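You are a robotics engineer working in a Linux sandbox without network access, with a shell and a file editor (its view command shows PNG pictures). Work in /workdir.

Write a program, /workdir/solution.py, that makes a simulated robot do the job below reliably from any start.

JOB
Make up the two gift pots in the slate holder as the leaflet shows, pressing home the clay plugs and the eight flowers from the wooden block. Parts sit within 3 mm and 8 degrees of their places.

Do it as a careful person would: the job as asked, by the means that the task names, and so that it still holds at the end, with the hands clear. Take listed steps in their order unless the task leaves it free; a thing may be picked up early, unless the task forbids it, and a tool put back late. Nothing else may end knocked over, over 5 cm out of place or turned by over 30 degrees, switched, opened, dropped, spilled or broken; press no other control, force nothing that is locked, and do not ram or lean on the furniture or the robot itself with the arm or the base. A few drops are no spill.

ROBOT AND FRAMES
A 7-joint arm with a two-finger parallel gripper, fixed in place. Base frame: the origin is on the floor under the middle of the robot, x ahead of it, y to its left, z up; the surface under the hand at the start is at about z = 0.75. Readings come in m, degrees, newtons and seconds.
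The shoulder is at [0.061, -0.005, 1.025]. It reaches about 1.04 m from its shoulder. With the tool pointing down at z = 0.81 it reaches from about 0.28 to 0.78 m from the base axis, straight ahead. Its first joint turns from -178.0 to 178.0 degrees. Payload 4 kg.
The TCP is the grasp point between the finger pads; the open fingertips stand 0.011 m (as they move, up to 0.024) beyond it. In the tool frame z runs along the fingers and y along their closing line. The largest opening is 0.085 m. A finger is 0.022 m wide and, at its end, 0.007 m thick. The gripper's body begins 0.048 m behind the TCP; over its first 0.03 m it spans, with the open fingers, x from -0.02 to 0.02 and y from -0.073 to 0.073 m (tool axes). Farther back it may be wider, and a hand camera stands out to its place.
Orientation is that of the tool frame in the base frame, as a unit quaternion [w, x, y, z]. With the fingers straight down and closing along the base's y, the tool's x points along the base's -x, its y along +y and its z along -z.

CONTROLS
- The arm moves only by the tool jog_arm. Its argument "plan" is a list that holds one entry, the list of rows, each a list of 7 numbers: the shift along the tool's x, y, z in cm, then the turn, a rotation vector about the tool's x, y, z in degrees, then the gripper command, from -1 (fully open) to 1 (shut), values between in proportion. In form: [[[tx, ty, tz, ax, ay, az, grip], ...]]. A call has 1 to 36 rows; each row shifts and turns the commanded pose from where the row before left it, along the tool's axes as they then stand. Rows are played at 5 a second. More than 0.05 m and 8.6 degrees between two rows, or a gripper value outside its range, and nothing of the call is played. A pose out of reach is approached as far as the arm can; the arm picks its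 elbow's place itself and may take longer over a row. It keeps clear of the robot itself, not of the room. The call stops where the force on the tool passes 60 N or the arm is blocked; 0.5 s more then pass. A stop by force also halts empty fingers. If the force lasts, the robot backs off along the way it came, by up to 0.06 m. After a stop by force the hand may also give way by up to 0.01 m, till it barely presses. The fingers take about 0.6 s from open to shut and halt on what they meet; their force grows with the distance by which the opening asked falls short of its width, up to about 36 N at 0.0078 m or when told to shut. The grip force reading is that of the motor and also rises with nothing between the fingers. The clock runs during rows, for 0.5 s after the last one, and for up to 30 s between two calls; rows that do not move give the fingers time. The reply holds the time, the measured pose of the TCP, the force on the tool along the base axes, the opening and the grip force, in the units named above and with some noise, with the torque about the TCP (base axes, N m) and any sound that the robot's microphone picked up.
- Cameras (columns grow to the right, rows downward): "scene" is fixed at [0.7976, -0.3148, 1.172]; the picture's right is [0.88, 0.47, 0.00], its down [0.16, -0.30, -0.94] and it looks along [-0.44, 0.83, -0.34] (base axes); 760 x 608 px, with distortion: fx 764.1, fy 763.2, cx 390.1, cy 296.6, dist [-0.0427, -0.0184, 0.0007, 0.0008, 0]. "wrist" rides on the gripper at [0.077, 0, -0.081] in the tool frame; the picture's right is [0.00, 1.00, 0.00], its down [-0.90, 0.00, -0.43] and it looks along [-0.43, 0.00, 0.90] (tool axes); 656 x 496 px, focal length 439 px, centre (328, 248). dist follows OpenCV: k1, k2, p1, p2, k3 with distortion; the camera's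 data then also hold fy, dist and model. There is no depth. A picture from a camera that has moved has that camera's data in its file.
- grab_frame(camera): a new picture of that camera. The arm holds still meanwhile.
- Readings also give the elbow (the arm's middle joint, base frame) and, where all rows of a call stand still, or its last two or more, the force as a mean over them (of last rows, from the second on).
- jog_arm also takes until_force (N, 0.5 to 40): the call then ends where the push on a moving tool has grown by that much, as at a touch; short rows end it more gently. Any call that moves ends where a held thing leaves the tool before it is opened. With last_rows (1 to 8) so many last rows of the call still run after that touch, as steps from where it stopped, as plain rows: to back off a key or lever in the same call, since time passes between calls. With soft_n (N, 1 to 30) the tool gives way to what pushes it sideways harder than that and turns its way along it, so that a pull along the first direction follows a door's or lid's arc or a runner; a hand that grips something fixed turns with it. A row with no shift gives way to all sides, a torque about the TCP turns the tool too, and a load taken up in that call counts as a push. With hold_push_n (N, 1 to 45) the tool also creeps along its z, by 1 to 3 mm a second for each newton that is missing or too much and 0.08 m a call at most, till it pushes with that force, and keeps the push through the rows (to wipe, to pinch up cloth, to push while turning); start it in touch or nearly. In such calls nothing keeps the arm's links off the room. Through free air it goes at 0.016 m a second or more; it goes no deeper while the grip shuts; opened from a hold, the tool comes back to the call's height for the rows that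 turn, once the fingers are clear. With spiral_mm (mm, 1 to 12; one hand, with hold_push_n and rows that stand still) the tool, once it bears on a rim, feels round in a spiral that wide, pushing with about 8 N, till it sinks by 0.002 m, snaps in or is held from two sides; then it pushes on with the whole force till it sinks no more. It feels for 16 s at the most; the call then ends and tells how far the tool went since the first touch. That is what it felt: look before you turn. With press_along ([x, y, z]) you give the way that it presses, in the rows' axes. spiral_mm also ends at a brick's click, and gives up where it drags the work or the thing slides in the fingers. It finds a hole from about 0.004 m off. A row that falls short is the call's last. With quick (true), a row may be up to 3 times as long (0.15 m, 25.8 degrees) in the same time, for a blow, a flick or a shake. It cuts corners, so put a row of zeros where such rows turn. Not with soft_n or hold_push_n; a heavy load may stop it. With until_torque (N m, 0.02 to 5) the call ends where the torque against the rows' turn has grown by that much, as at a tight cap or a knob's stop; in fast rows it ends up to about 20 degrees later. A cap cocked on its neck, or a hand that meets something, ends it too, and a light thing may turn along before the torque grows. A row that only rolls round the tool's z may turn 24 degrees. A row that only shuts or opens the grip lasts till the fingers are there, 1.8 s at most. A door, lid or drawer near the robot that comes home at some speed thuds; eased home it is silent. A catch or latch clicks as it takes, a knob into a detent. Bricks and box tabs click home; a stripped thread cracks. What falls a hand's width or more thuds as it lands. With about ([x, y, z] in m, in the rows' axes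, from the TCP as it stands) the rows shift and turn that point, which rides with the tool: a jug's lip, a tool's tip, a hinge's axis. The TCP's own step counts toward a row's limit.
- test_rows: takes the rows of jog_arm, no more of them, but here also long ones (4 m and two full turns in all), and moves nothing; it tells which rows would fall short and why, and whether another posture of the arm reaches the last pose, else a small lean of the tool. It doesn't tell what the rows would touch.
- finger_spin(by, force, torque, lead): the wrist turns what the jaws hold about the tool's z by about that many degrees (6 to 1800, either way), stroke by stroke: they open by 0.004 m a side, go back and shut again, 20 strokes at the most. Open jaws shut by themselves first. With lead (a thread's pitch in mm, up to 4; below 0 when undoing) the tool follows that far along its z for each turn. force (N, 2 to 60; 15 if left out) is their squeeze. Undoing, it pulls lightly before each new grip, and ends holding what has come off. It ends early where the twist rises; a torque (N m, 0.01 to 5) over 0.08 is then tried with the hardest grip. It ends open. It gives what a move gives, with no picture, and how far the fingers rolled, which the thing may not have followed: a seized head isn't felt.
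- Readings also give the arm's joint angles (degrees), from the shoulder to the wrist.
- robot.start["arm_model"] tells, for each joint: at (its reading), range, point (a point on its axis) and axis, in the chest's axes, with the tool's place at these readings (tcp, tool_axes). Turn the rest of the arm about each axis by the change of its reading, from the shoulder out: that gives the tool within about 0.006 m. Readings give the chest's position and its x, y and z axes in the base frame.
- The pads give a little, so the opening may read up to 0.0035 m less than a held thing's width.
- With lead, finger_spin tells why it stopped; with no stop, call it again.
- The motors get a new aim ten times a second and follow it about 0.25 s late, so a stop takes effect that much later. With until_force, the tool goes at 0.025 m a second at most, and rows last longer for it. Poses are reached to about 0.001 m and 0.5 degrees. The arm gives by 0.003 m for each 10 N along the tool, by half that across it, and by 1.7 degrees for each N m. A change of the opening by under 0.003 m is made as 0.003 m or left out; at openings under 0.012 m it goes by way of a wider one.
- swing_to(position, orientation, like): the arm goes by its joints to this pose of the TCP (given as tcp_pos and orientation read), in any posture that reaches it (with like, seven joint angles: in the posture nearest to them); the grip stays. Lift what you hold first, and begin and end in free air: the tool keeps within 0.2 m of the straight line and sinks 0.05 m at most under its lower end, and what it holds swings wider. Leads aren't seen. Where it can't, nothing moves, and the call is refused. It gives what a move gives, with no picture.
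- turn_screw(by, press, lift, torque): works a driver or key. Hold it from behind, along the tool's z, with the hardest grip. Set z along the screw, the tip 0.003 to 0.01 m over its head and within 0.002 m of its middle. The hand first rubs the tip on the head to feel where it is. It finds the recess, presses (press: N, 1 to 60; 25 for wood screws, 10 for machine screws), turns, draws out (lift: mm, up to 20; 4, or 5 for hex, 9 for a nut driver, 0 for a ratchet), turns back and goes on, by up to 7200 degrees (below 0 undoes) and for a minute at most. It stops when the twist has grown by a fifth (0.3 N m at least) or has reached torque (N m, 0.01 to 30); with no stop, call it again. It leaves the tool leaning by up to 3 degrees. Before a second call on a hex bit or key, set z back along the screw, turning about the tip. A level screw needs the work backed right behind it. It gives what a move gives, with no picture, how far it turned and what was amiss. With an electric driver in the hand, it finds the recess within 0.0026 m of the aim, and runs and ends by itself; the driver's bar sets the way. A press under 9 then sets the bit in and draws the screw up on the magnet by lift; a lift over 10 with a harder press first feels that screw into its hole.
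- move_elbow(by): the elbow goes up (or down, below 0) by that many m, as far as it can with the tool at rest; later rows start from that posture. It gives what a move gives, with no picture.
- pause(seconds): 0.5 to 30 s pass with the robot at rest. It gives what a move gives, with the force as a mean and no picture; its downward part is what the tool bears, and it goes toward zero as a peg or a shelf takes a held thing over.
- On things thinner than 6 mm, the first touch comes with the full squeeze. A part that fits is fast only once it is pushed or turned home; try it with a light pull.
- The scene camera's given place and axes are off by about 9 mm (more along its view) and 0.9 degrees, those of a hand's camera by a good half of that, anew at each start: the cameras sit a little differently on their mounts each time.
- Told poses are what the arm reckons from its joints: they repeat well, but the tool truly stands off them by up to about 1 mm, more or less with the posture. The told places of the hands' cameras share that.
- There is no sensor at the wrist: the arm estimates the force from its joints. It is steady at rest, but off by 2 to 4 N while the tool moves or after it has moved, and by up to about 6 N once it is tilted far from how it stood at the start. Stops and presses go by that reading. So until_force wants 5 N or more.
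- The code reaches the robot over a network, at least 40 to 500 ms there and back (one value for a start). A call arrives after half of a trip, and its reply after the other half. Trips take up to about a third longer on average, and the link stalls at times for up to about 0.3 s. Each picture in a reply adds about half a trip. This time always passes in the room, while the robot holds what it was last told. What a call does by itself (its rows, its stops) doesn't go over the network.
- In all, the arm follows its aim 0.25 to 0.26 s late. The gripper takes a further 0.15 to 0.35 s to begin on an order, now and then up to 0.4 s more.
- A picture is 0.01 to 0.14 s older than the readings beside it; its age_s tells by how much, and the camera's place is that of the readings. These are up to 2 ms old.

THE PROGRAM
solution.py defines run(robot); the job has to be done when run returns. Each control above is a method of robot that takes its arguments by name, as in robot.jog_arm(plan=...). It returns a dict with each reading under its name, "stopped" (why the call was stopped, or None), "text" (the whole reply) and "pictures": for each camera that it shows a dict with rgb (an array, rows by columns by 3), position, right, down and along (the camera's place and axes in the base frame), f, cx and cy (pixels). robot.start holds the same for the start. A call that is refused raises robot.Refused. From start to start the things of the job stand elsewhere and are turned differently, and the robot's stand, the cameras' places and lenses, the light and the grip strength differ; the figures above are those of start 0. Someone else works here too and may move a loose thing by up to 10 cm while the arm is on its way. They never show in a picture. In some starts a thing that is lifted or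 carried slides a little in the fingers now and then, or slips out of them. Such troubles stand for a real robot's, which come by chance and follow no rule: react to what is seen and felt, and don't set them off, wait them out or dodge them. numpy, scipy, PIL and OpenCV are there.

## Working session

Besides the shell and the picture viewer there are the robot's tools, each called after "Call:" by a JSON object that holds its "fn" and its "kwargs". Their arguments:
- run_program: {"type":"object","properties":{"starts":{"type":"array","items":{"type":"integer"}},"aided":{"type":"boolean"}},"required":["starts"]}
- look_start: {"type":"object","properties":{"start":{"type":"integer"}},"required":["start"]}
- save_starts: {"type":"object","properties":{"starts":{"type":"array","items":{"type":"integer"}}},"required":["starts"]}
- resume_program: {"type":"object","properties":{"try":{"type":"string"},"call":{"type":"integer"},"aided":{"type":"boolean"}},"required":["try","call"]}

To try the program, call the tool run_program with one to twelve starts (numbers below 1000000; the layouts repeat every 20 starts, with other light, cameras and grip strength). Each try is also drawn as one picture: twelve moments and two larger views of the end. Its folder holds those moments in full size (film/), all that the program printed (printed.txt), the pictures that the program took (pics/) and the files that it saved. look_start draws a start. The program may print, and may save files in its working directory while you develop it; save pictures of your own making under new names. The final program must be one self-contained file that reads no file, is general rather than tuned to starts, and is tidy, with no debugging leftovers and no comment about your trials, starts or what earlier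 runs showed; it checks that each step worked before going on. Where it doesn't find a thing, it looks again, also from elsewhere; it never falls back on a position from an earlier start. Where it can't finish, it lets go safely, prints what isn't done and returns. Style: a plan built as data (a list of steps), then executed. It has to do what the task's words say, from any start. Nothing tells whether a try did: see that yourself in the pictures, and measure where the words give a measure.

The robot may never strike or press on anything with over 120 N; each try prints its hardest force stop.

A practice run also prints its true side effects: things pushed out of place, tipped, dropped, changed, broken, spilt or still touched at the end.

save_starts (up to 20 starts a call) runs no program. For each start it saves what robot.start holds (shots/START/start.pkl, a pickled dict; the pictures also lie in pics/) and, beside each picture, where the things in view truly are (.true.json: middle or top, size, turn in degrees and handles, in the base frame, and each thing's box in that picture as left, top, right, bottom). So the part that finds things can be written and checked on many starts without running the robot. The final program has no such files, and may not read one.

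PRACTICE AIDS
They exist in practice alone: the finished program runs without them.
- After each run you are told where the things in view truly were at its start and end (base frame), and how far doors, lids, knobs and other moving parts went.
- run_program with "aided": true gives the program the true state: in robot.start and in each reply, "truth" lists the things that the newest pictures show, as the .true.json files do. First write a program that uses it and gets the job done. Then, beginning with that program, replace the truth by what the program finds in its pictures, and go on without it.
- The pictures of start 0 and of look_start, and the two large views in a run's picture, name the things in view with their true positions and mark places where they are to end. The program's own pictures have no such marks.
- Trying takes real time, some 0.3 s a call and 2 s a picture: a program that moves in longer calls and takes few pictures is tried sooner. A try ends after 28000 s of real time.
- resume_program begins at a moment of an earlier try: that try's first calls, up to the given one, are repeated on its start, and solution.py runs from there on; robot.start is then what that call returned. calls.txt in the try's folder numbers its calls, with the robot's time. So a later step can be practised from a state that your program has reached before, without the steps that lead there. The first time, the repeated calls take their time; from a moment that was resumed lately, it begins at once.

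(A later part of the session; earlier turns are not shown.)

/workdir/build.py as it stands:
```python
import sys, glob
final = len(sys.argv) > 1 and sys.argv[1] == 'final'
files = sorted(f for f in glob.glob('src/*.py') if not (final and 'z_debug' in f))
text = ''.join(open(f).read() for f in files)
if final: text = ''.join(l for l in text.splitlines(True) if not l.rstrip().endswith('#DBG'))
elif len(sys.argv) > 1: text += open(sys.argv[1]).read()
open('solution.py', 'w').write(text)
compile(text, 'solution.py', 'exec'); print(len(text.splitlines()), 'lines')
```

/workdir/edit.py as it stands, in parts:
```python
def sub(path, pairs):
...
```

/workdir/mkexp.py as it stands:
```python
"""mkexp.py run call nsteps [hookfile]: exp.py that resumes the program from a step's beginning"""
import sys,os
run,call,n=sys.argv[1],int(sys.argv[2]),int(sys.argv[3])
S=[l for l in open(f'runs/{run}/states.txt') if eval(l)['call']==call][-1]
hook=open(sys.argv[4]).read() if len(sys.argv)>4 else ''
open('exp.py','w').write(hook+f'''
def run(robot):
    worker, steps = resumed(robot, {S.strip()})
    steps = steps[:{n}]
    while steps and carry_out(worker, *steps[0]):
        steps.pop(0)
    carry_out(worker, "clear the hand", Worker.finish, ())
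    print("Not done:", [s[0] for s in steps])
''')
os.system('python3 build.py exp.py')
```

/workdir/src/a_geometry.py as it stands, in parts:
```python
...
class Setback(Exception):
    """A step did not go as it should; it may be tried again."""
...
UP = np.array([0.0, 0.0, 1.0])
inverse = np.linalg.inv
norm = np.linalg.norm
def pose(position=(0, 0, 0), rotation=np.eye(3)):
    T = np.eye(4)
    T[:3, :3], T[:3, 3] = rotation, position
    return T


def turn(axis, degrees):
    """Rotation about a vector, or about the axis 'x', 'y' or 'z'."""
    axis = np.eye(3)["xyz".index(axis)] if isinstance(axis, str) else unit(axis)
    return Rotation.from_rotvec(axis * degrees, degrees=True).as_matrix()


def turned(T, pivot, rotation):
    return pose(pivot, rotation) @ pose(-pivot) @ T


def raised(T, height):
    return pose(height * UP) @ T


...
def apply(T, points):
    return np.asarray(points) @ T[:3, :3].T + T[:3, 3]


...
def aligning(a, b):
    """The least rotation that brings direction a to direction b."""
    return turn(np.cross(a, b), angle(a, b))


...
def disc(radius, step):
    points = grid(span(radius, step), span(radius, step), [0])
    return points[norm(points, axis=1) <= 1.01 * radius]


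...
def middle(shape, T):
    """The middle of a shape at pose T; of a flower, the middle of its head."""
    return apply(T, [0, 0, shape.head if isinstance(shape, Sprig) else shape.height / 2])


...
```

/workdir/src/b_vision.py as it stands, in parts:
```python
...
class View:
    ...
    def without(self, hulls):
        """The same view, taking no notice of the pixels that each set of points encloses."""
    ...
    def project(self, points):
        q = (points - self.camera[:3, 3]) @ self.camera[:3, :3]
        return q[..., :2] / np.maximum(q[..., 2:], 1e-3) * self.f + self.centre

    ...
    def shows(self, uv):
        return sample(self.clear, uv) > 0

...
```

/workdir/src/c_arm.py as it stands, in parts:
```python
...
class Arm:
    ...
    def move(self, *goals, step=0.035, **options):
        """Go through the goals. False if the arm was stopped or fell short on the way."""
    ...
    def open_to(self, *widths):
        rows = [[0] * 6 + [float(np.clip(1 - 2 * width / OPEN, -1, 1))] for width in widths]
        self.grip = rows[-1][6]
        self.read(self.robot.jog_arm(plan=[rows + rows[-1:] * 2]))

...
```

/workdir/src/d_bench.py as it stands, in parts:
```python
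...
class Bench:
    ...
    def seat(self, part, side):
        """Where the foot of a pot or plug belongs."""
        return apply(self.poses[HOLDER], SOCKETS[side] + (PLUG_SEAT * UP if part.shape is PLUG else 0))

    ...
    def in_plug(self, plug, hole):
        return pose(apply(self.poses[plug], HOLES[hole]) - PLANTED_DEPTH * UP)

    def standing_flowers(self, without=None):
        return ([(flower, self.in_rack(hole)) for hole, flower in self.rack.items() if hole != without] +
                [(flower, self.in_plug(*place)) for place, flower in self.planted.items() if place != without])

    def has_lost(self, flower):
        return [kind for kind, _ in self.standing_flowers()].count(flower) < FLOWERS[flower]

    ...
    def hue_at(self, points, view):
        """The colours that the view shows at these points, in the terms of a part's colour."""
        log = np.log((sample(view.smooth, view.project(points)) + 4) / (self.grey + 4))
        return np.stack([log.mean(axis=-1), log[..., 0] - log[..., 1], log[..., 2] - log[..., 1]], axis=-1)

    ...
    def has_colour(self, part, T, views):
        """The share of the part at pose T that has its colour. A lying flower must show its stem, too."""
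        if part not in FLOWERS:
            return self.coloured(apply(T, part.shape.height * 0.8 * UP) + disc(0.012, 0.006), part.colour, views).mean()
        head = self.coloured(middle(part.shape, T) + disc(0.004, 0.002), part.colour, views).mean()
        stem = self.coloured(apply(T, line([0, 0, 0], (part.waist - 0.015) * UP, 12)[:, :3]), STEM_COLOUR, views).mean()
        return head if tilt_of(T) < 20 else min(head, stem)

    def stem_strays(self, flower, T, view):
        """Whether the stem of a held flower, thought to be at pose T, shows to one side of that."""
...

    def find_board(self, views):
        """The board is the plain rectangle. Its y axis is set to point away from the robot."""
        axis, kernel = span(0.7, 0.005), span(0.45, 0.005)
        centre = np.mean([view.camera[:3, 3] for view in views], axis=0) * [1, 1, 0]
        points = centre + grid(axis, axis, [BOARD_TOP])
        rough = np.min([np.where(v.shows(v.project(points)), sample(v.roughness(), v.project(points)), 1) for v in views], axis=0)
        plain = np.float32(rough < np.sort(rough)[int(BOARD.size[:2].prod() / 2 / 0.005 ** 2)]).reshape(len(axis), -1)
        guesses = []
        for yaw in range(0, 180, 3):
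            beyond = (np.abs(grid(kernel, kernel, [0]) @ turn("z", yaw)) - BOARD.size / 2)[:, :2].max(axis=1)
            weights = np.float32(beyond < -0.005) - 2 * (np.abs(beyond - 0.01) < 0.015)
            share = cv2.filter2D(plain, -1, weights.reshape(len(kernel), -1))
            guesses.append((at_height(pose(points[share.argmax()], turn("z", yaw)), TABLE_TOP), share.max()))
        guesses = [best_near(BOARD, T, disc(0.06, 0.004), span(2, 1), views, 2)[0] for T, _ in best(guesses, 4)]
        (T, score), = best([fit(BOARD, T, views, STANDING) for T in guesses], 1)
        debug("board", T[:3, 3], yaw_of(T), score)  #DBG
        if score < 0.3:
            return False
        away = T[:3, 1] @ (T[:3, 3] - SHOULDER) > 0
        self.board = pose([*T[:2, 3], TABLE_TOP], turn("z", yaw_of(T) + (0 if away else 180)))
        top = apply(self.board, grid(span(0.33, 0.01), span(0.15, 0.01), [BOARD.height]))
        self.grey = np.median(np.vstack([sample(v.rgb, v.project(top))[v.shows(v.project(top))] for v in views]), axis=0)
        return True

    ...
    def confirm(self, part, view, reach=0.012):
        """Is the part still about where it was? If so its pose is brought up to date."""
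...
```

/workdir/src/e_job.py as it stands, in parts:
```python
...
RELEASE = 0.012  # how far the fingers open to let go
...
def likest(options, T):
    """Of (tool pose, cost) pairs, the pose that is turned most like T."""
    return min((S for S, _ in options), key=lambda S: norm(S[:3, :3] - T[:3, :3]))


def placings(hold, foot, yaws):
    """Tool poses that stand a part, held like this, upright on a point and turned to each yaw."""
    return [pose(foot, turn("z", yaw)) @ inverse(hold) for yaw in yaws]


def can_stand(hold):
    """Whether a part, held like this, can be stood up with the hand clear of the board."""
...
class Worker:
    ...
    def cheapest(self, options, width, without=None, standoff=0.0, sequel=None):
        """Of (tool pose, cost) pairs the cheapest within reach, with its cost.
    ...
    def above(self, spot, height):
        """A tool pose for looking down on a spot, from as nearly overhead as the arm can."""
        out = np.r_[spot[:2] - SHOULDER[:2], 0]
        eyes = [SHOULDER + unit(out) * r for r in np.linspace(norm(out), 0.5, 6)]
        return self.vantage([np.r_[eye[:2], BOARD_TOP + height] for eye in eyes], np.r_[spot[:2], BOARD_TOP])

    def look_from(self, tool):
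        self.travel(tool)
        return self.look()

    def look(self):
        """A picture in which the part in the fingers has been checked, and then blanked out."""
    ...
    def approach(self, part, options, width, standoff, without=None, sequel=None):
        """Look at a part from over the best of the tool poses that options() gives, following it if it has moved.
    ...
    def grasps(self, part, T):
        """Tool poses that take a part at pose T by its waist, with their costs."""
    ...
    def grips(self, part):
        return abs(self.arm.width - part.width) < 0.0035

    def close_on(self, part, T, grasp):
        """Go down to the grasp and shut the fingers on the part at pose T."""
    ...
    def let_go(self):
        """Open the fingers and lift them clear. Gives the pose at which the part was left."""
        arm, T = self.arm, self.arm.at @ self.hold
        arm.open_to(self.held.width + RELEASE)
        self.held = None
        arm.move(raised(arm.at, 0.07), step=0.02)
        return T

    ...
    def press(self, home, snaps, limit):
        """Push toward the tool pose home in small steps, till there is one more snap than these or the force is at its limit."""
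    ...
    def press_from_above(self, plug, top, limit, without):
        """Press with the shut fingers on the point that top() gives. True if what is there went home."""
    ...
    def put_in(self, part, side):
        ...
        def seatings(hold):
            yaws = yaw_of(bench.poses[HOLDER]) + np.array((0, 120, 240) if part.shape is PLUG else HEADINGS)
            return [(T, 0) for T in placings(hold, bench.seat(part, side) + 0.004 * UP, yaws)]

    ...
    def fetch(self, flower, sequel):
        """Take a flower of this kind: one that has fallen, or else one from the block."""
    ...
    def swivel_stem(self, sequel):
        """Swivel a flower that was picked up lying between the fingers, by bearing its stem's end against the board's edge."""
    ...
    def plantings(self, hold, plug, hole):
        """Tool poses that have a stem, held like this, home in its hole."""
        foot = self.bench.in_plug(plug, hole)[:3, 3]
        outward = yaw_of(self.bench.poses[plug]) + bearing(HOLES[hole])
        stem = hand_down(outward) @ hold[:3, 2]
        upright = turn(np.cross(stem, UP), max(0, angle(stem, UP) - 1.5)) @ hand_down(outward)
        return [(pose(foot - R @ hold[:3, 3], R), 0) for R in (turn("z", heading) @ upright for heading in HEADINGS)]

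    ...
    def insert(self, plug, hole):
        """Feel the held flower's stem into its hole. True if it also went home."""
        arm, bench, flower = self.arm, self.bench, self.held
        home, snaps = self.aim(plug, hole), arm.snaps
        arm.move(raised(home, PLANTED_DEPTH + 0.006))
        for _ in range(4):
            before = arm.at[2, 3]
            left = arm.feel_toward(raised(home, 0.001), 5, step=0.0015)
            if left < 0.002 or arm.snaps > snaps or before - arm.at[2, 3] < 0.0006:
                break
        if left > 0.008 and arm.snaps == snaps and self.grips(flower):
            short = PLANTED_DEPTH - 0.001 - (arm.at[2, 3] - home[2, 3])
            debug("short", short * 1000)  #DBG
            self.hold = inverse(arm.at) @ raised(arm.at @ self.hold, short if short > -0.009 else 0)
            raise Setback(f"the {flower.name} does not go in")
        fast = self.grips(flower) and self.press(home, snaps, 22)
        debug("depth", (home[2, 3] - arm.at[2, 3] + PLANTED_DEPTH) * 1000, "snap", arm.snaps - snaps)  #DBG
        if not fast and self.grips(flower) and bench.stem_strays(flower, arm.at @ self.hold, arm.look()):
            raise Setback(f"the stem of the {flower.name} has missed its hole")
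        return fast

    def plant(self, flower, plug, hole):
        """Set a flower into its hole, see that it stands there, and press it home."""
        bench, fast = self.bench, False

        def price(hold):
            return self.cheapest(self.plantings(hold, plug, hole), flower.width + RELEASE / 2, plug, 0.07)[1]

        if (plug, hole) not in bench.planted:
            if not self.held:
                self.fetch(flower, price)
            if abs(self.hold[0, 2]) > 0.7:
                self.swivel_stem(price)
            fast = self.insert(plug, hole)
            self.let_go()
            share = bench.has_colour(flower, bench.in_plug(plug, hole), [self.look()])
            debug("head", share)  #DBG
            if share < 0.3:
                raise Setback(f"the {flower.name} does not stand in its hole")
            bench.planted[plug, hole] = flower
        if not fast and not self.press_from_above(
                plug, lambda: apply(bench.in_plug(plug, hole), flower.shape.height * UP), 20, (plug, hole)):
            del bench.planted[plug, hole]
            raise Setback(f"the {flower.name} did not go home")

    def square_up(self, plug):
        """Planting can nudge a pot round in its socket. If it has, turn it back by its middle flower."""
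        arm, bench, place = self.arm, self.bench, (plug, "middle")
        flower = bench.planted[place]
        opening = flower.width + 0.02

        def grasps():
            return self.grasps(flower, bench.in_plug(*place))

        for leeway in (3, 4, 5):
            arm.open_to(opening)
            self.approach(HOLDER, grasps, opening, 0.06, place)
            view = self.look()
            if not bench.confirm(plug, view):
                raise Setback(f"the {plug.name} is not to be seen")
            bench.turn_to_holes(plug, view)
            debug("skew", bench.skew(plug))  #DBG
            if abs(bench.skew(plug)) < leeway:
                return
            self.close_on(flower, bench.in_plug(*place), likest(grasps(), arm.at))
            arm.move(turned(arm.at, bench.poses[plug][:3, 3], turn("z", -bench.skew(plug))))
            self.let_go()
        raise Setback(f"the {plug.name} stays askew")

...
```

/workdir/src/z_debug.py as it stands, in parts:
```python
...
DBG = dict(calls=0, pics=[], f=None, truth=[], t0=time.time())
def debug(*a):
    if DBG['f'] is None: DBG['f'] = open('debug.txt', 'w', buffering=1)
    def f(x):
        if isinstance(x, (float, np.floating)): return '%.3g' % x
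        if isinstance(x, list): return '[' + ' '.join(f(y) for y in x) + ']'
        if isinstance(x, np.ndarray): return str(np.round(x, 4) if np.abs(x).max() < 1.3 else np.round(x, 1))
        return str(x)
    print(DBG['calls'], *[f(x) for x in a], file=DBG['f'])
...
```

```bash
cd /workdir && cat > e.py <<'E'
from edit import sub
sub('src/d_bench.py', [('''    def find_board(self, views):''', '''    def leaning(self, place, view):
        """The pose of a flower that stands loose in its hole, from where its head shows."""
        flower, T = self.planted[place], self.in_plug(*place)
        view = view.without([apply(S, kind.shape.hulls[0]) for kind, S in self.standing_flowers(place) if kind is flower])
        head, radius = middle(flower.shape, T), flower.shape.radius
        heads, points = head + disc(0.008, 0.0005), head + disc(0.008 + radius, 0.001)
        colour = np.median(self.hue_at(head + disc(0.004, 0.001), view), axis=0)
        likeness = np.exp(-norm((self.hue_at(points, view) - colour) / [0.7, 0.3, 0.4], axis=1) ** 2)
        fits = (cdist(heads, points) < radius) @ ((likeness - 0.3) * view.shows(view.project(points)))
        debug("leaning", (heads[fits.argmax()] - head) * 1000)  #DBG
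        return turned(T, T[:3, 3], aligning(UP, heads[fits.argmax()] - T[:3, 3]))

    def find_board(self, views):''')])
sub('src/e_job.py', [
('''def placings(hold, foot, yaws):
    """Tool poses that stand a part, held like this, upright on a point and turned to each yaw."""
    return [pose(foot, turn("z", yaw)) @ inverse(hold) for yaw in yaws]


''', ''),
('''            return [(T, 0) for T in placings(hold, bench.seat(part, side) + 0.004 * UP, yaws)]''',
 '''            return [(pose(bench.seat(part, side) + 0.004 * UP, turn("z", yaw)) @ inverse(hold), 0) for yaw in yaws]'''),
('''        """Feel the held flower's stem into its hole. True if it also went home."""''',
 '''        """Feel the held flower's stem into its hole, and push it till it snaps or slides in the fingers."""'''),
('''        fast = self.grips(flower) and self.press(home, snaps, 22)
''', '''        if self.grips(flower):
            self.press(home, snaps, 22)
'''),
('''        if not fast and self.grips(flower) and bench.stem_strays(''', '''        if arm.snaps == snaps and self.grips(flower) and bench.stem_strays('''),
('''has missed its hole")
        return fast
''', '''has missed its hole")

    def take_out(self, plug, hole):
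        """Draw a flower that has not gone home out of its hole again."""
        arm, bench, place = self.arm, self.bench, (plug, hole)
        flower = bench.planted[place]
        opening = flower.width + RELEASE
        arm.open_to(opening)
        self.approach(plug, lambda: self.grasps(flower, bench.in_plug(*place)), opening, 0.06, place)
        T = bench.leaning(place, self.look())
        self.close_on(flower, T, likest(self.grasps(flower, T), arm.at))
        del bench.planted[place]
        arm.move(raised(arm.at, 0.028), step=0.007)
'''),
('''        """Set a flower into its hole, see that it stands there, and press it home."""
        bench, fast = self.bench, False
''', '''        """Set a flower into its hole, see that it stands there, and press it till it snaps home."""
        arm, bench, snaps = self.arm, self.bench, self.arm.snaps
'''),
('''            fast = self.insert(plug, hole)
''', '''            self.insert(plug, hole)
'''),
(('''        if not fast and not self.press_from_above(''', '''    def square_up('''),
'''        if arm.snaps == snaps:
            self.press_from_above(plug, lambda: apply(bench.in_plug(plug, hole), flower.shape.height * UP), 20, (plug, hole))
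        if arm.snaps == snaps:
            self.take_out(plug, hole)
            raise Setback(f"the {flower.name} did not go home")

'''),
])
E
cat edit.py; python3 e.py && sed -n '/    def insert/,/    def square_up/p' src/e_job.py
```

```text
def sub(path, pairs):
    s=open(path).read()
    for a,b in pairs:
        if isinstance(a,tuple):
            i=s.index(a[0]); j=s.index(a[1],i) if a[1] else len(s); s=s[:i]+b+s[j:]
        else:
            assert s.count(a)==1,(a,s.count(a)); s=s.replace(a,b)
    open(path,'w').write(s)
    def insert(self, plug, hole):
        """Feel the held flower's stem into its hole, and push it till it snaps or slides in the fingers."""
        arm, bench, flower = self.arm, self.bench, self.held
        home, snaps = self.aim(plug, hole), arm.snaps
        arm.move(raised(home, PLANTED_DEPTH + 0.006))
        for _ in range(4):
            before = arm.at[2, 3]
            left = arm.feel_toward(raised(home, 0.001), 5, step=0.0015)
            if left < 0.002 or arm.snaps > snaps or before - arm.at[2, 3] < 0.0006:
                break
        if left > 0.008 and arm.snaps == snaps and self.grips(flower):
            short = PLANTED_DEPTH - 0.001 - (arm.at[2, 3] - home[2, 3])
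            debug("short", short * 1000)  #DBG
            self.hold = inverse(arm.at) @ raised(arm.at @ self.hold, short if short > -0.009 else 0)
            raise Setback(f"the {flower.name} does not go in")
        if self.grips(flower):
            self.press(home, snaps, 22)
        debug("depth", (home[2, 3] - arm.at[2, 3] + PLANTED_DEPTH) * 1000, "snap", arm.snaps - snaps)  #DBG
        if arm.snaps == snaps and self.grips(flower) and bench.stem_strays(flower, arm.at @ self.hold, arm.look()):
            raise Setback(f"the stem of the {flower.name} has missed its hole")

    def take_out(self, plug, hole):
        """Draw a flower that has not gone home out of its hole again."""
        arm, bench, place = self.arm, self.bench, (plug, hole)
        flower = bench.planted[place]
        opening = flower.width + RELEASE
        arm.open_to(opening)
        self.approach(plug, lambda: self.grasps(flower, bench.in_plug(*place)), opening, 0.06, place)
        T = bench.leaning(place, self.look())
        self.close_on(flower, T, likest(self.grasps(flower, T), arm.at))
        del bench.planted[place]
        arm.move(raised(arm.at, 0.028), step=0.007)

    def plant(self, flower, plug, hole):
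        """Set a flower into its hole, see that it stands there, and press it till it snaps home."""
        arm, bench, snaps = self.arm, self.bench, self.arm.snaps

        def price(hold):
            return self.cheapest(self.plantings(hold, plug, hole), flower.width + RELEASE / 2, plug, 0.07)[1]

        if (plug, hole) not in bench.planted:
            if not self.held:
                self.fetch(flower, price)
            if abs(self.hold[0, 2]) > 0.7:
                self.swivel_stem(price)
            self.insert(plug, hole)
            self.let_go()
            share = bench.has_colour(flower, bench.in_plug(plug, hole), [self.look()])
            debug("head", share)  #DBG
            if share < 0.3:
                raise Setback(f"the {flower.name} does not stand in its hole")
            bench.planted[plug, hole] = flower
        if arm.snaps == snaps:
            self.press_from_above(plug, lambda: apply(bench.in_plug(plug, hole), flower.shape.height * UP), 20, (plug, hole))
        if arm.snaps == snaps:
            self.take_out(plug, hole)
            raise Setback(f"the {flower.name} did not go home")

    def square_up(self, plug):
```

```bash
cd /workdir && cat runs/*/debug.txt | grep -o "heard: .*" | sort | uniq -c; cat > e.py <<'E'
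from edit import sub
sub('src/e_job.py', [
(('''    def plant(self, flower, plug, hole):''', '''    def square_up('''),
'''    def note_planted(self, flower, place, view):
        """Whether the view shows the flower's head over its hole. If so it is noted as standing there."""
        bench = self.bench
        debug("head", bench.has_colour(flower, bench.in_plug(*place), [view]))  #DBG
        if bench.has_colour(flower, bench.in_plug(*place), [view]) > 0.3:
            bench.planted[place] = flower
        return place in bench.planted

    def plant(self, flower, plug, hole):
        """Set a flower into its hole, see that it stands there, and press it till it snaps home."""
        arm, bench, place, snaps = self.arm, self.bench, (plug, hole), self.arm.snaps

        def price(hold):
            return self.cheapest(self.plantings(hold, plug, hole), flower.width + RELEASE / 2, plug, 0.07)[1]

        if not self.held and bench.has_lost(flower):
            view = self.look_from(self.above(bench.poses[plug][:3, 3], 0.35))
            if bench.confirm(plug, view):
                self.note_planted(flower, place, view)
        if place not in bench.planted:
            if not self.held:
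                self.fetch(flower, price)
            if abs(self.hold[0, 2]) > 0.7:
                self.swivel_stem(price)
            self.insert(plug, hole)
            self.let_go()
            if not self.note_planted(flower, place, self.look()):
                raise Setback(f"the {flower.name} does not stand in its hole")
        if arm.snaps == snaps:
            self.press_from_above(plug, lambda: apply(bench.in_plug(*place), flower.shape.height * UP), 20, place)
        if arm.snaps == snaps:
            self.take_out(place)
            raise Setback(f"the {flower.name} did not go home")

'''),
('''    def take_out(self, plug, hole):
        """Draw a flower that has not gone home out of its hole again."""
        arm, bench, place = self.arm, self.bench, (plug, hole)
        flower = bench.planted[place]
''','''    def take_out(self, place):
        """Draw a flower that has not gone home out of its hole again."""
        arm, bench, flower = self.arm, self.bench, self.bench.planted[place]
'''),
('''self.approach(plug, lambda: self.grasps(flower, bench.in_plug(*place)), opening, 0.06, place)
        T = bench.leaning''','''self.approach(place[0], lambda: self.grasps(flower, bench.in_plug(*place)), opening, 0.06, place)
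        T = bench.leaning'''),
])
E
python3 e.py && python3 mkexp.py 032_start101 263 1 && sed -i "s/'step': 'statice into the brown plug, back right'/'step': 'statice into the brown plug, back left'/" exp.py && python3 build.py exp.py
```

```text
      5 heard: crack
      1 heard: crack stopped in row 3: the held thing left the tool; the commanded pose is 
    409 heard: snap
     10 heard: snap stops so far: 4
      1 heard: thud
      1 heard: thud stopped in row 12: the held thing left the tool; the commanded pose is
      1 heard: thud stopped in row 15: the held thing left the tool; the commanded pose is
      1 heard: thud stopped in row 20: the held thing left the tool; the commanded pose is now the measured one
1524 lines
1524 lines
```

Call:
{"fn": "resume_program", "kwargs": {"try": "032_start101", "call": 263, "aided": true}}

```text
start 101: the program ran to its end; ended at 1043 s after 258 calls; force stops 0; side effects: none; picture: runs/036_start101/film.png
truly, at the start (base frame, m): slate pot holder middle [0.316, 0.362, 0.774], turned -89.0 degrees; white gift pot middle [0.008, 0.662, 0.776], turned -158.0 degrees; blue gift pot middle [0.245, 0.734, 0.786], turned 124.0 degrees; green clay plug middle [0.382, 0.615, 0.788], turned 64.0 degrees; wired bunny tail middle [0.458, 0.255, 0.801], turned -43.0 degrees; wired bunny tail middle [0.536, 0.25, 0.801], turned -43.0 degrees; wired bunny tail middle [0.527, 0.328, 0.801], turned -43.0 degrees; wired cotton boll middle [0.603, 0.322, 0.815], turned -43.0 degrees; brown clay plug middle [0.165, 0.684, 0.788], turned 134.0 degrees; wired statice sprig middle [0.502, 0.214, 0.798], turned -43.0 degrees; wired statice sprig middle [0.493, 0.291, 0.798], turned -43.0 degrees; wired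 statice sprig middle [0.571, 0.286, 0.798], turned -43.0 degrees; wired straw flower middle [0.56, 0.364, 0.814], turned -44.0 degrees; grey project board middle [0.35, 0.461, 0.754], turned -43.0 degrees; flower block middle [0.531, 0.289, 0.771], turned -43.0 degrees
truly, at the end (base frame, m): slate pot holder middle [0.316, 0.362, 0.774], turned -89.0 degrees; white gift pot middle [0.315, 0.415, 0.796], turned 113.0 degrees; blue gift pot middle [0.445, 0.393, 0.786], turned 169.0 degrees; green clay plug middle [0.315, 0.415, 0.802], turned 31.0 degrees; wired bunny tail middle [0.323, 0.402, 0.855], turned 52.0 degrees; wired bunny tail middle [0.3, 0.414, 0.854], turned -9.0 degrees; wired bunny tail middle [0.323, 0.428, 0.854], turned -41.0 degrees; wired cotton boll middle [0.605, 0.323, 0.815], turned -43.0 degrees; brown clay plug middle [0.445, 0.393, 0.792], turned -136.0 degrees; wired statice sprig middle [0.441, 0.379, 0.841], turned -23.0 degrees; wired statice sprig middle [0.492, 0.292, 0.798], turned -43.0 degrees; wired statice sprig middle [0.46, 0.397, 0.842], turned 75.0 degrees; wired straw flower middle [0.56, 0.364, 0.814], turned -44.0 degrees; grey project board middle [0.35, 0.461, 0.754], turned -43.0 degrees; flower block middle [0.531, 0.289, 0.771], turned -43.0 degrees
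statice into the brown plug, back left: the statice sprig did not go home
statice into the brown plug, back left: the brown plug does not stay in sight
statice into the brown plug, back left: the brown plug does not stay in sight
statice into the brown plug, back left: the brown plug does not stay in sight
statice into the brown plug, back left: the brown plug does not stay in sight
statice into the brown plug, back left: the brown plug does not stay in sight
Not done: ['statice into the brown plug, back left']
```

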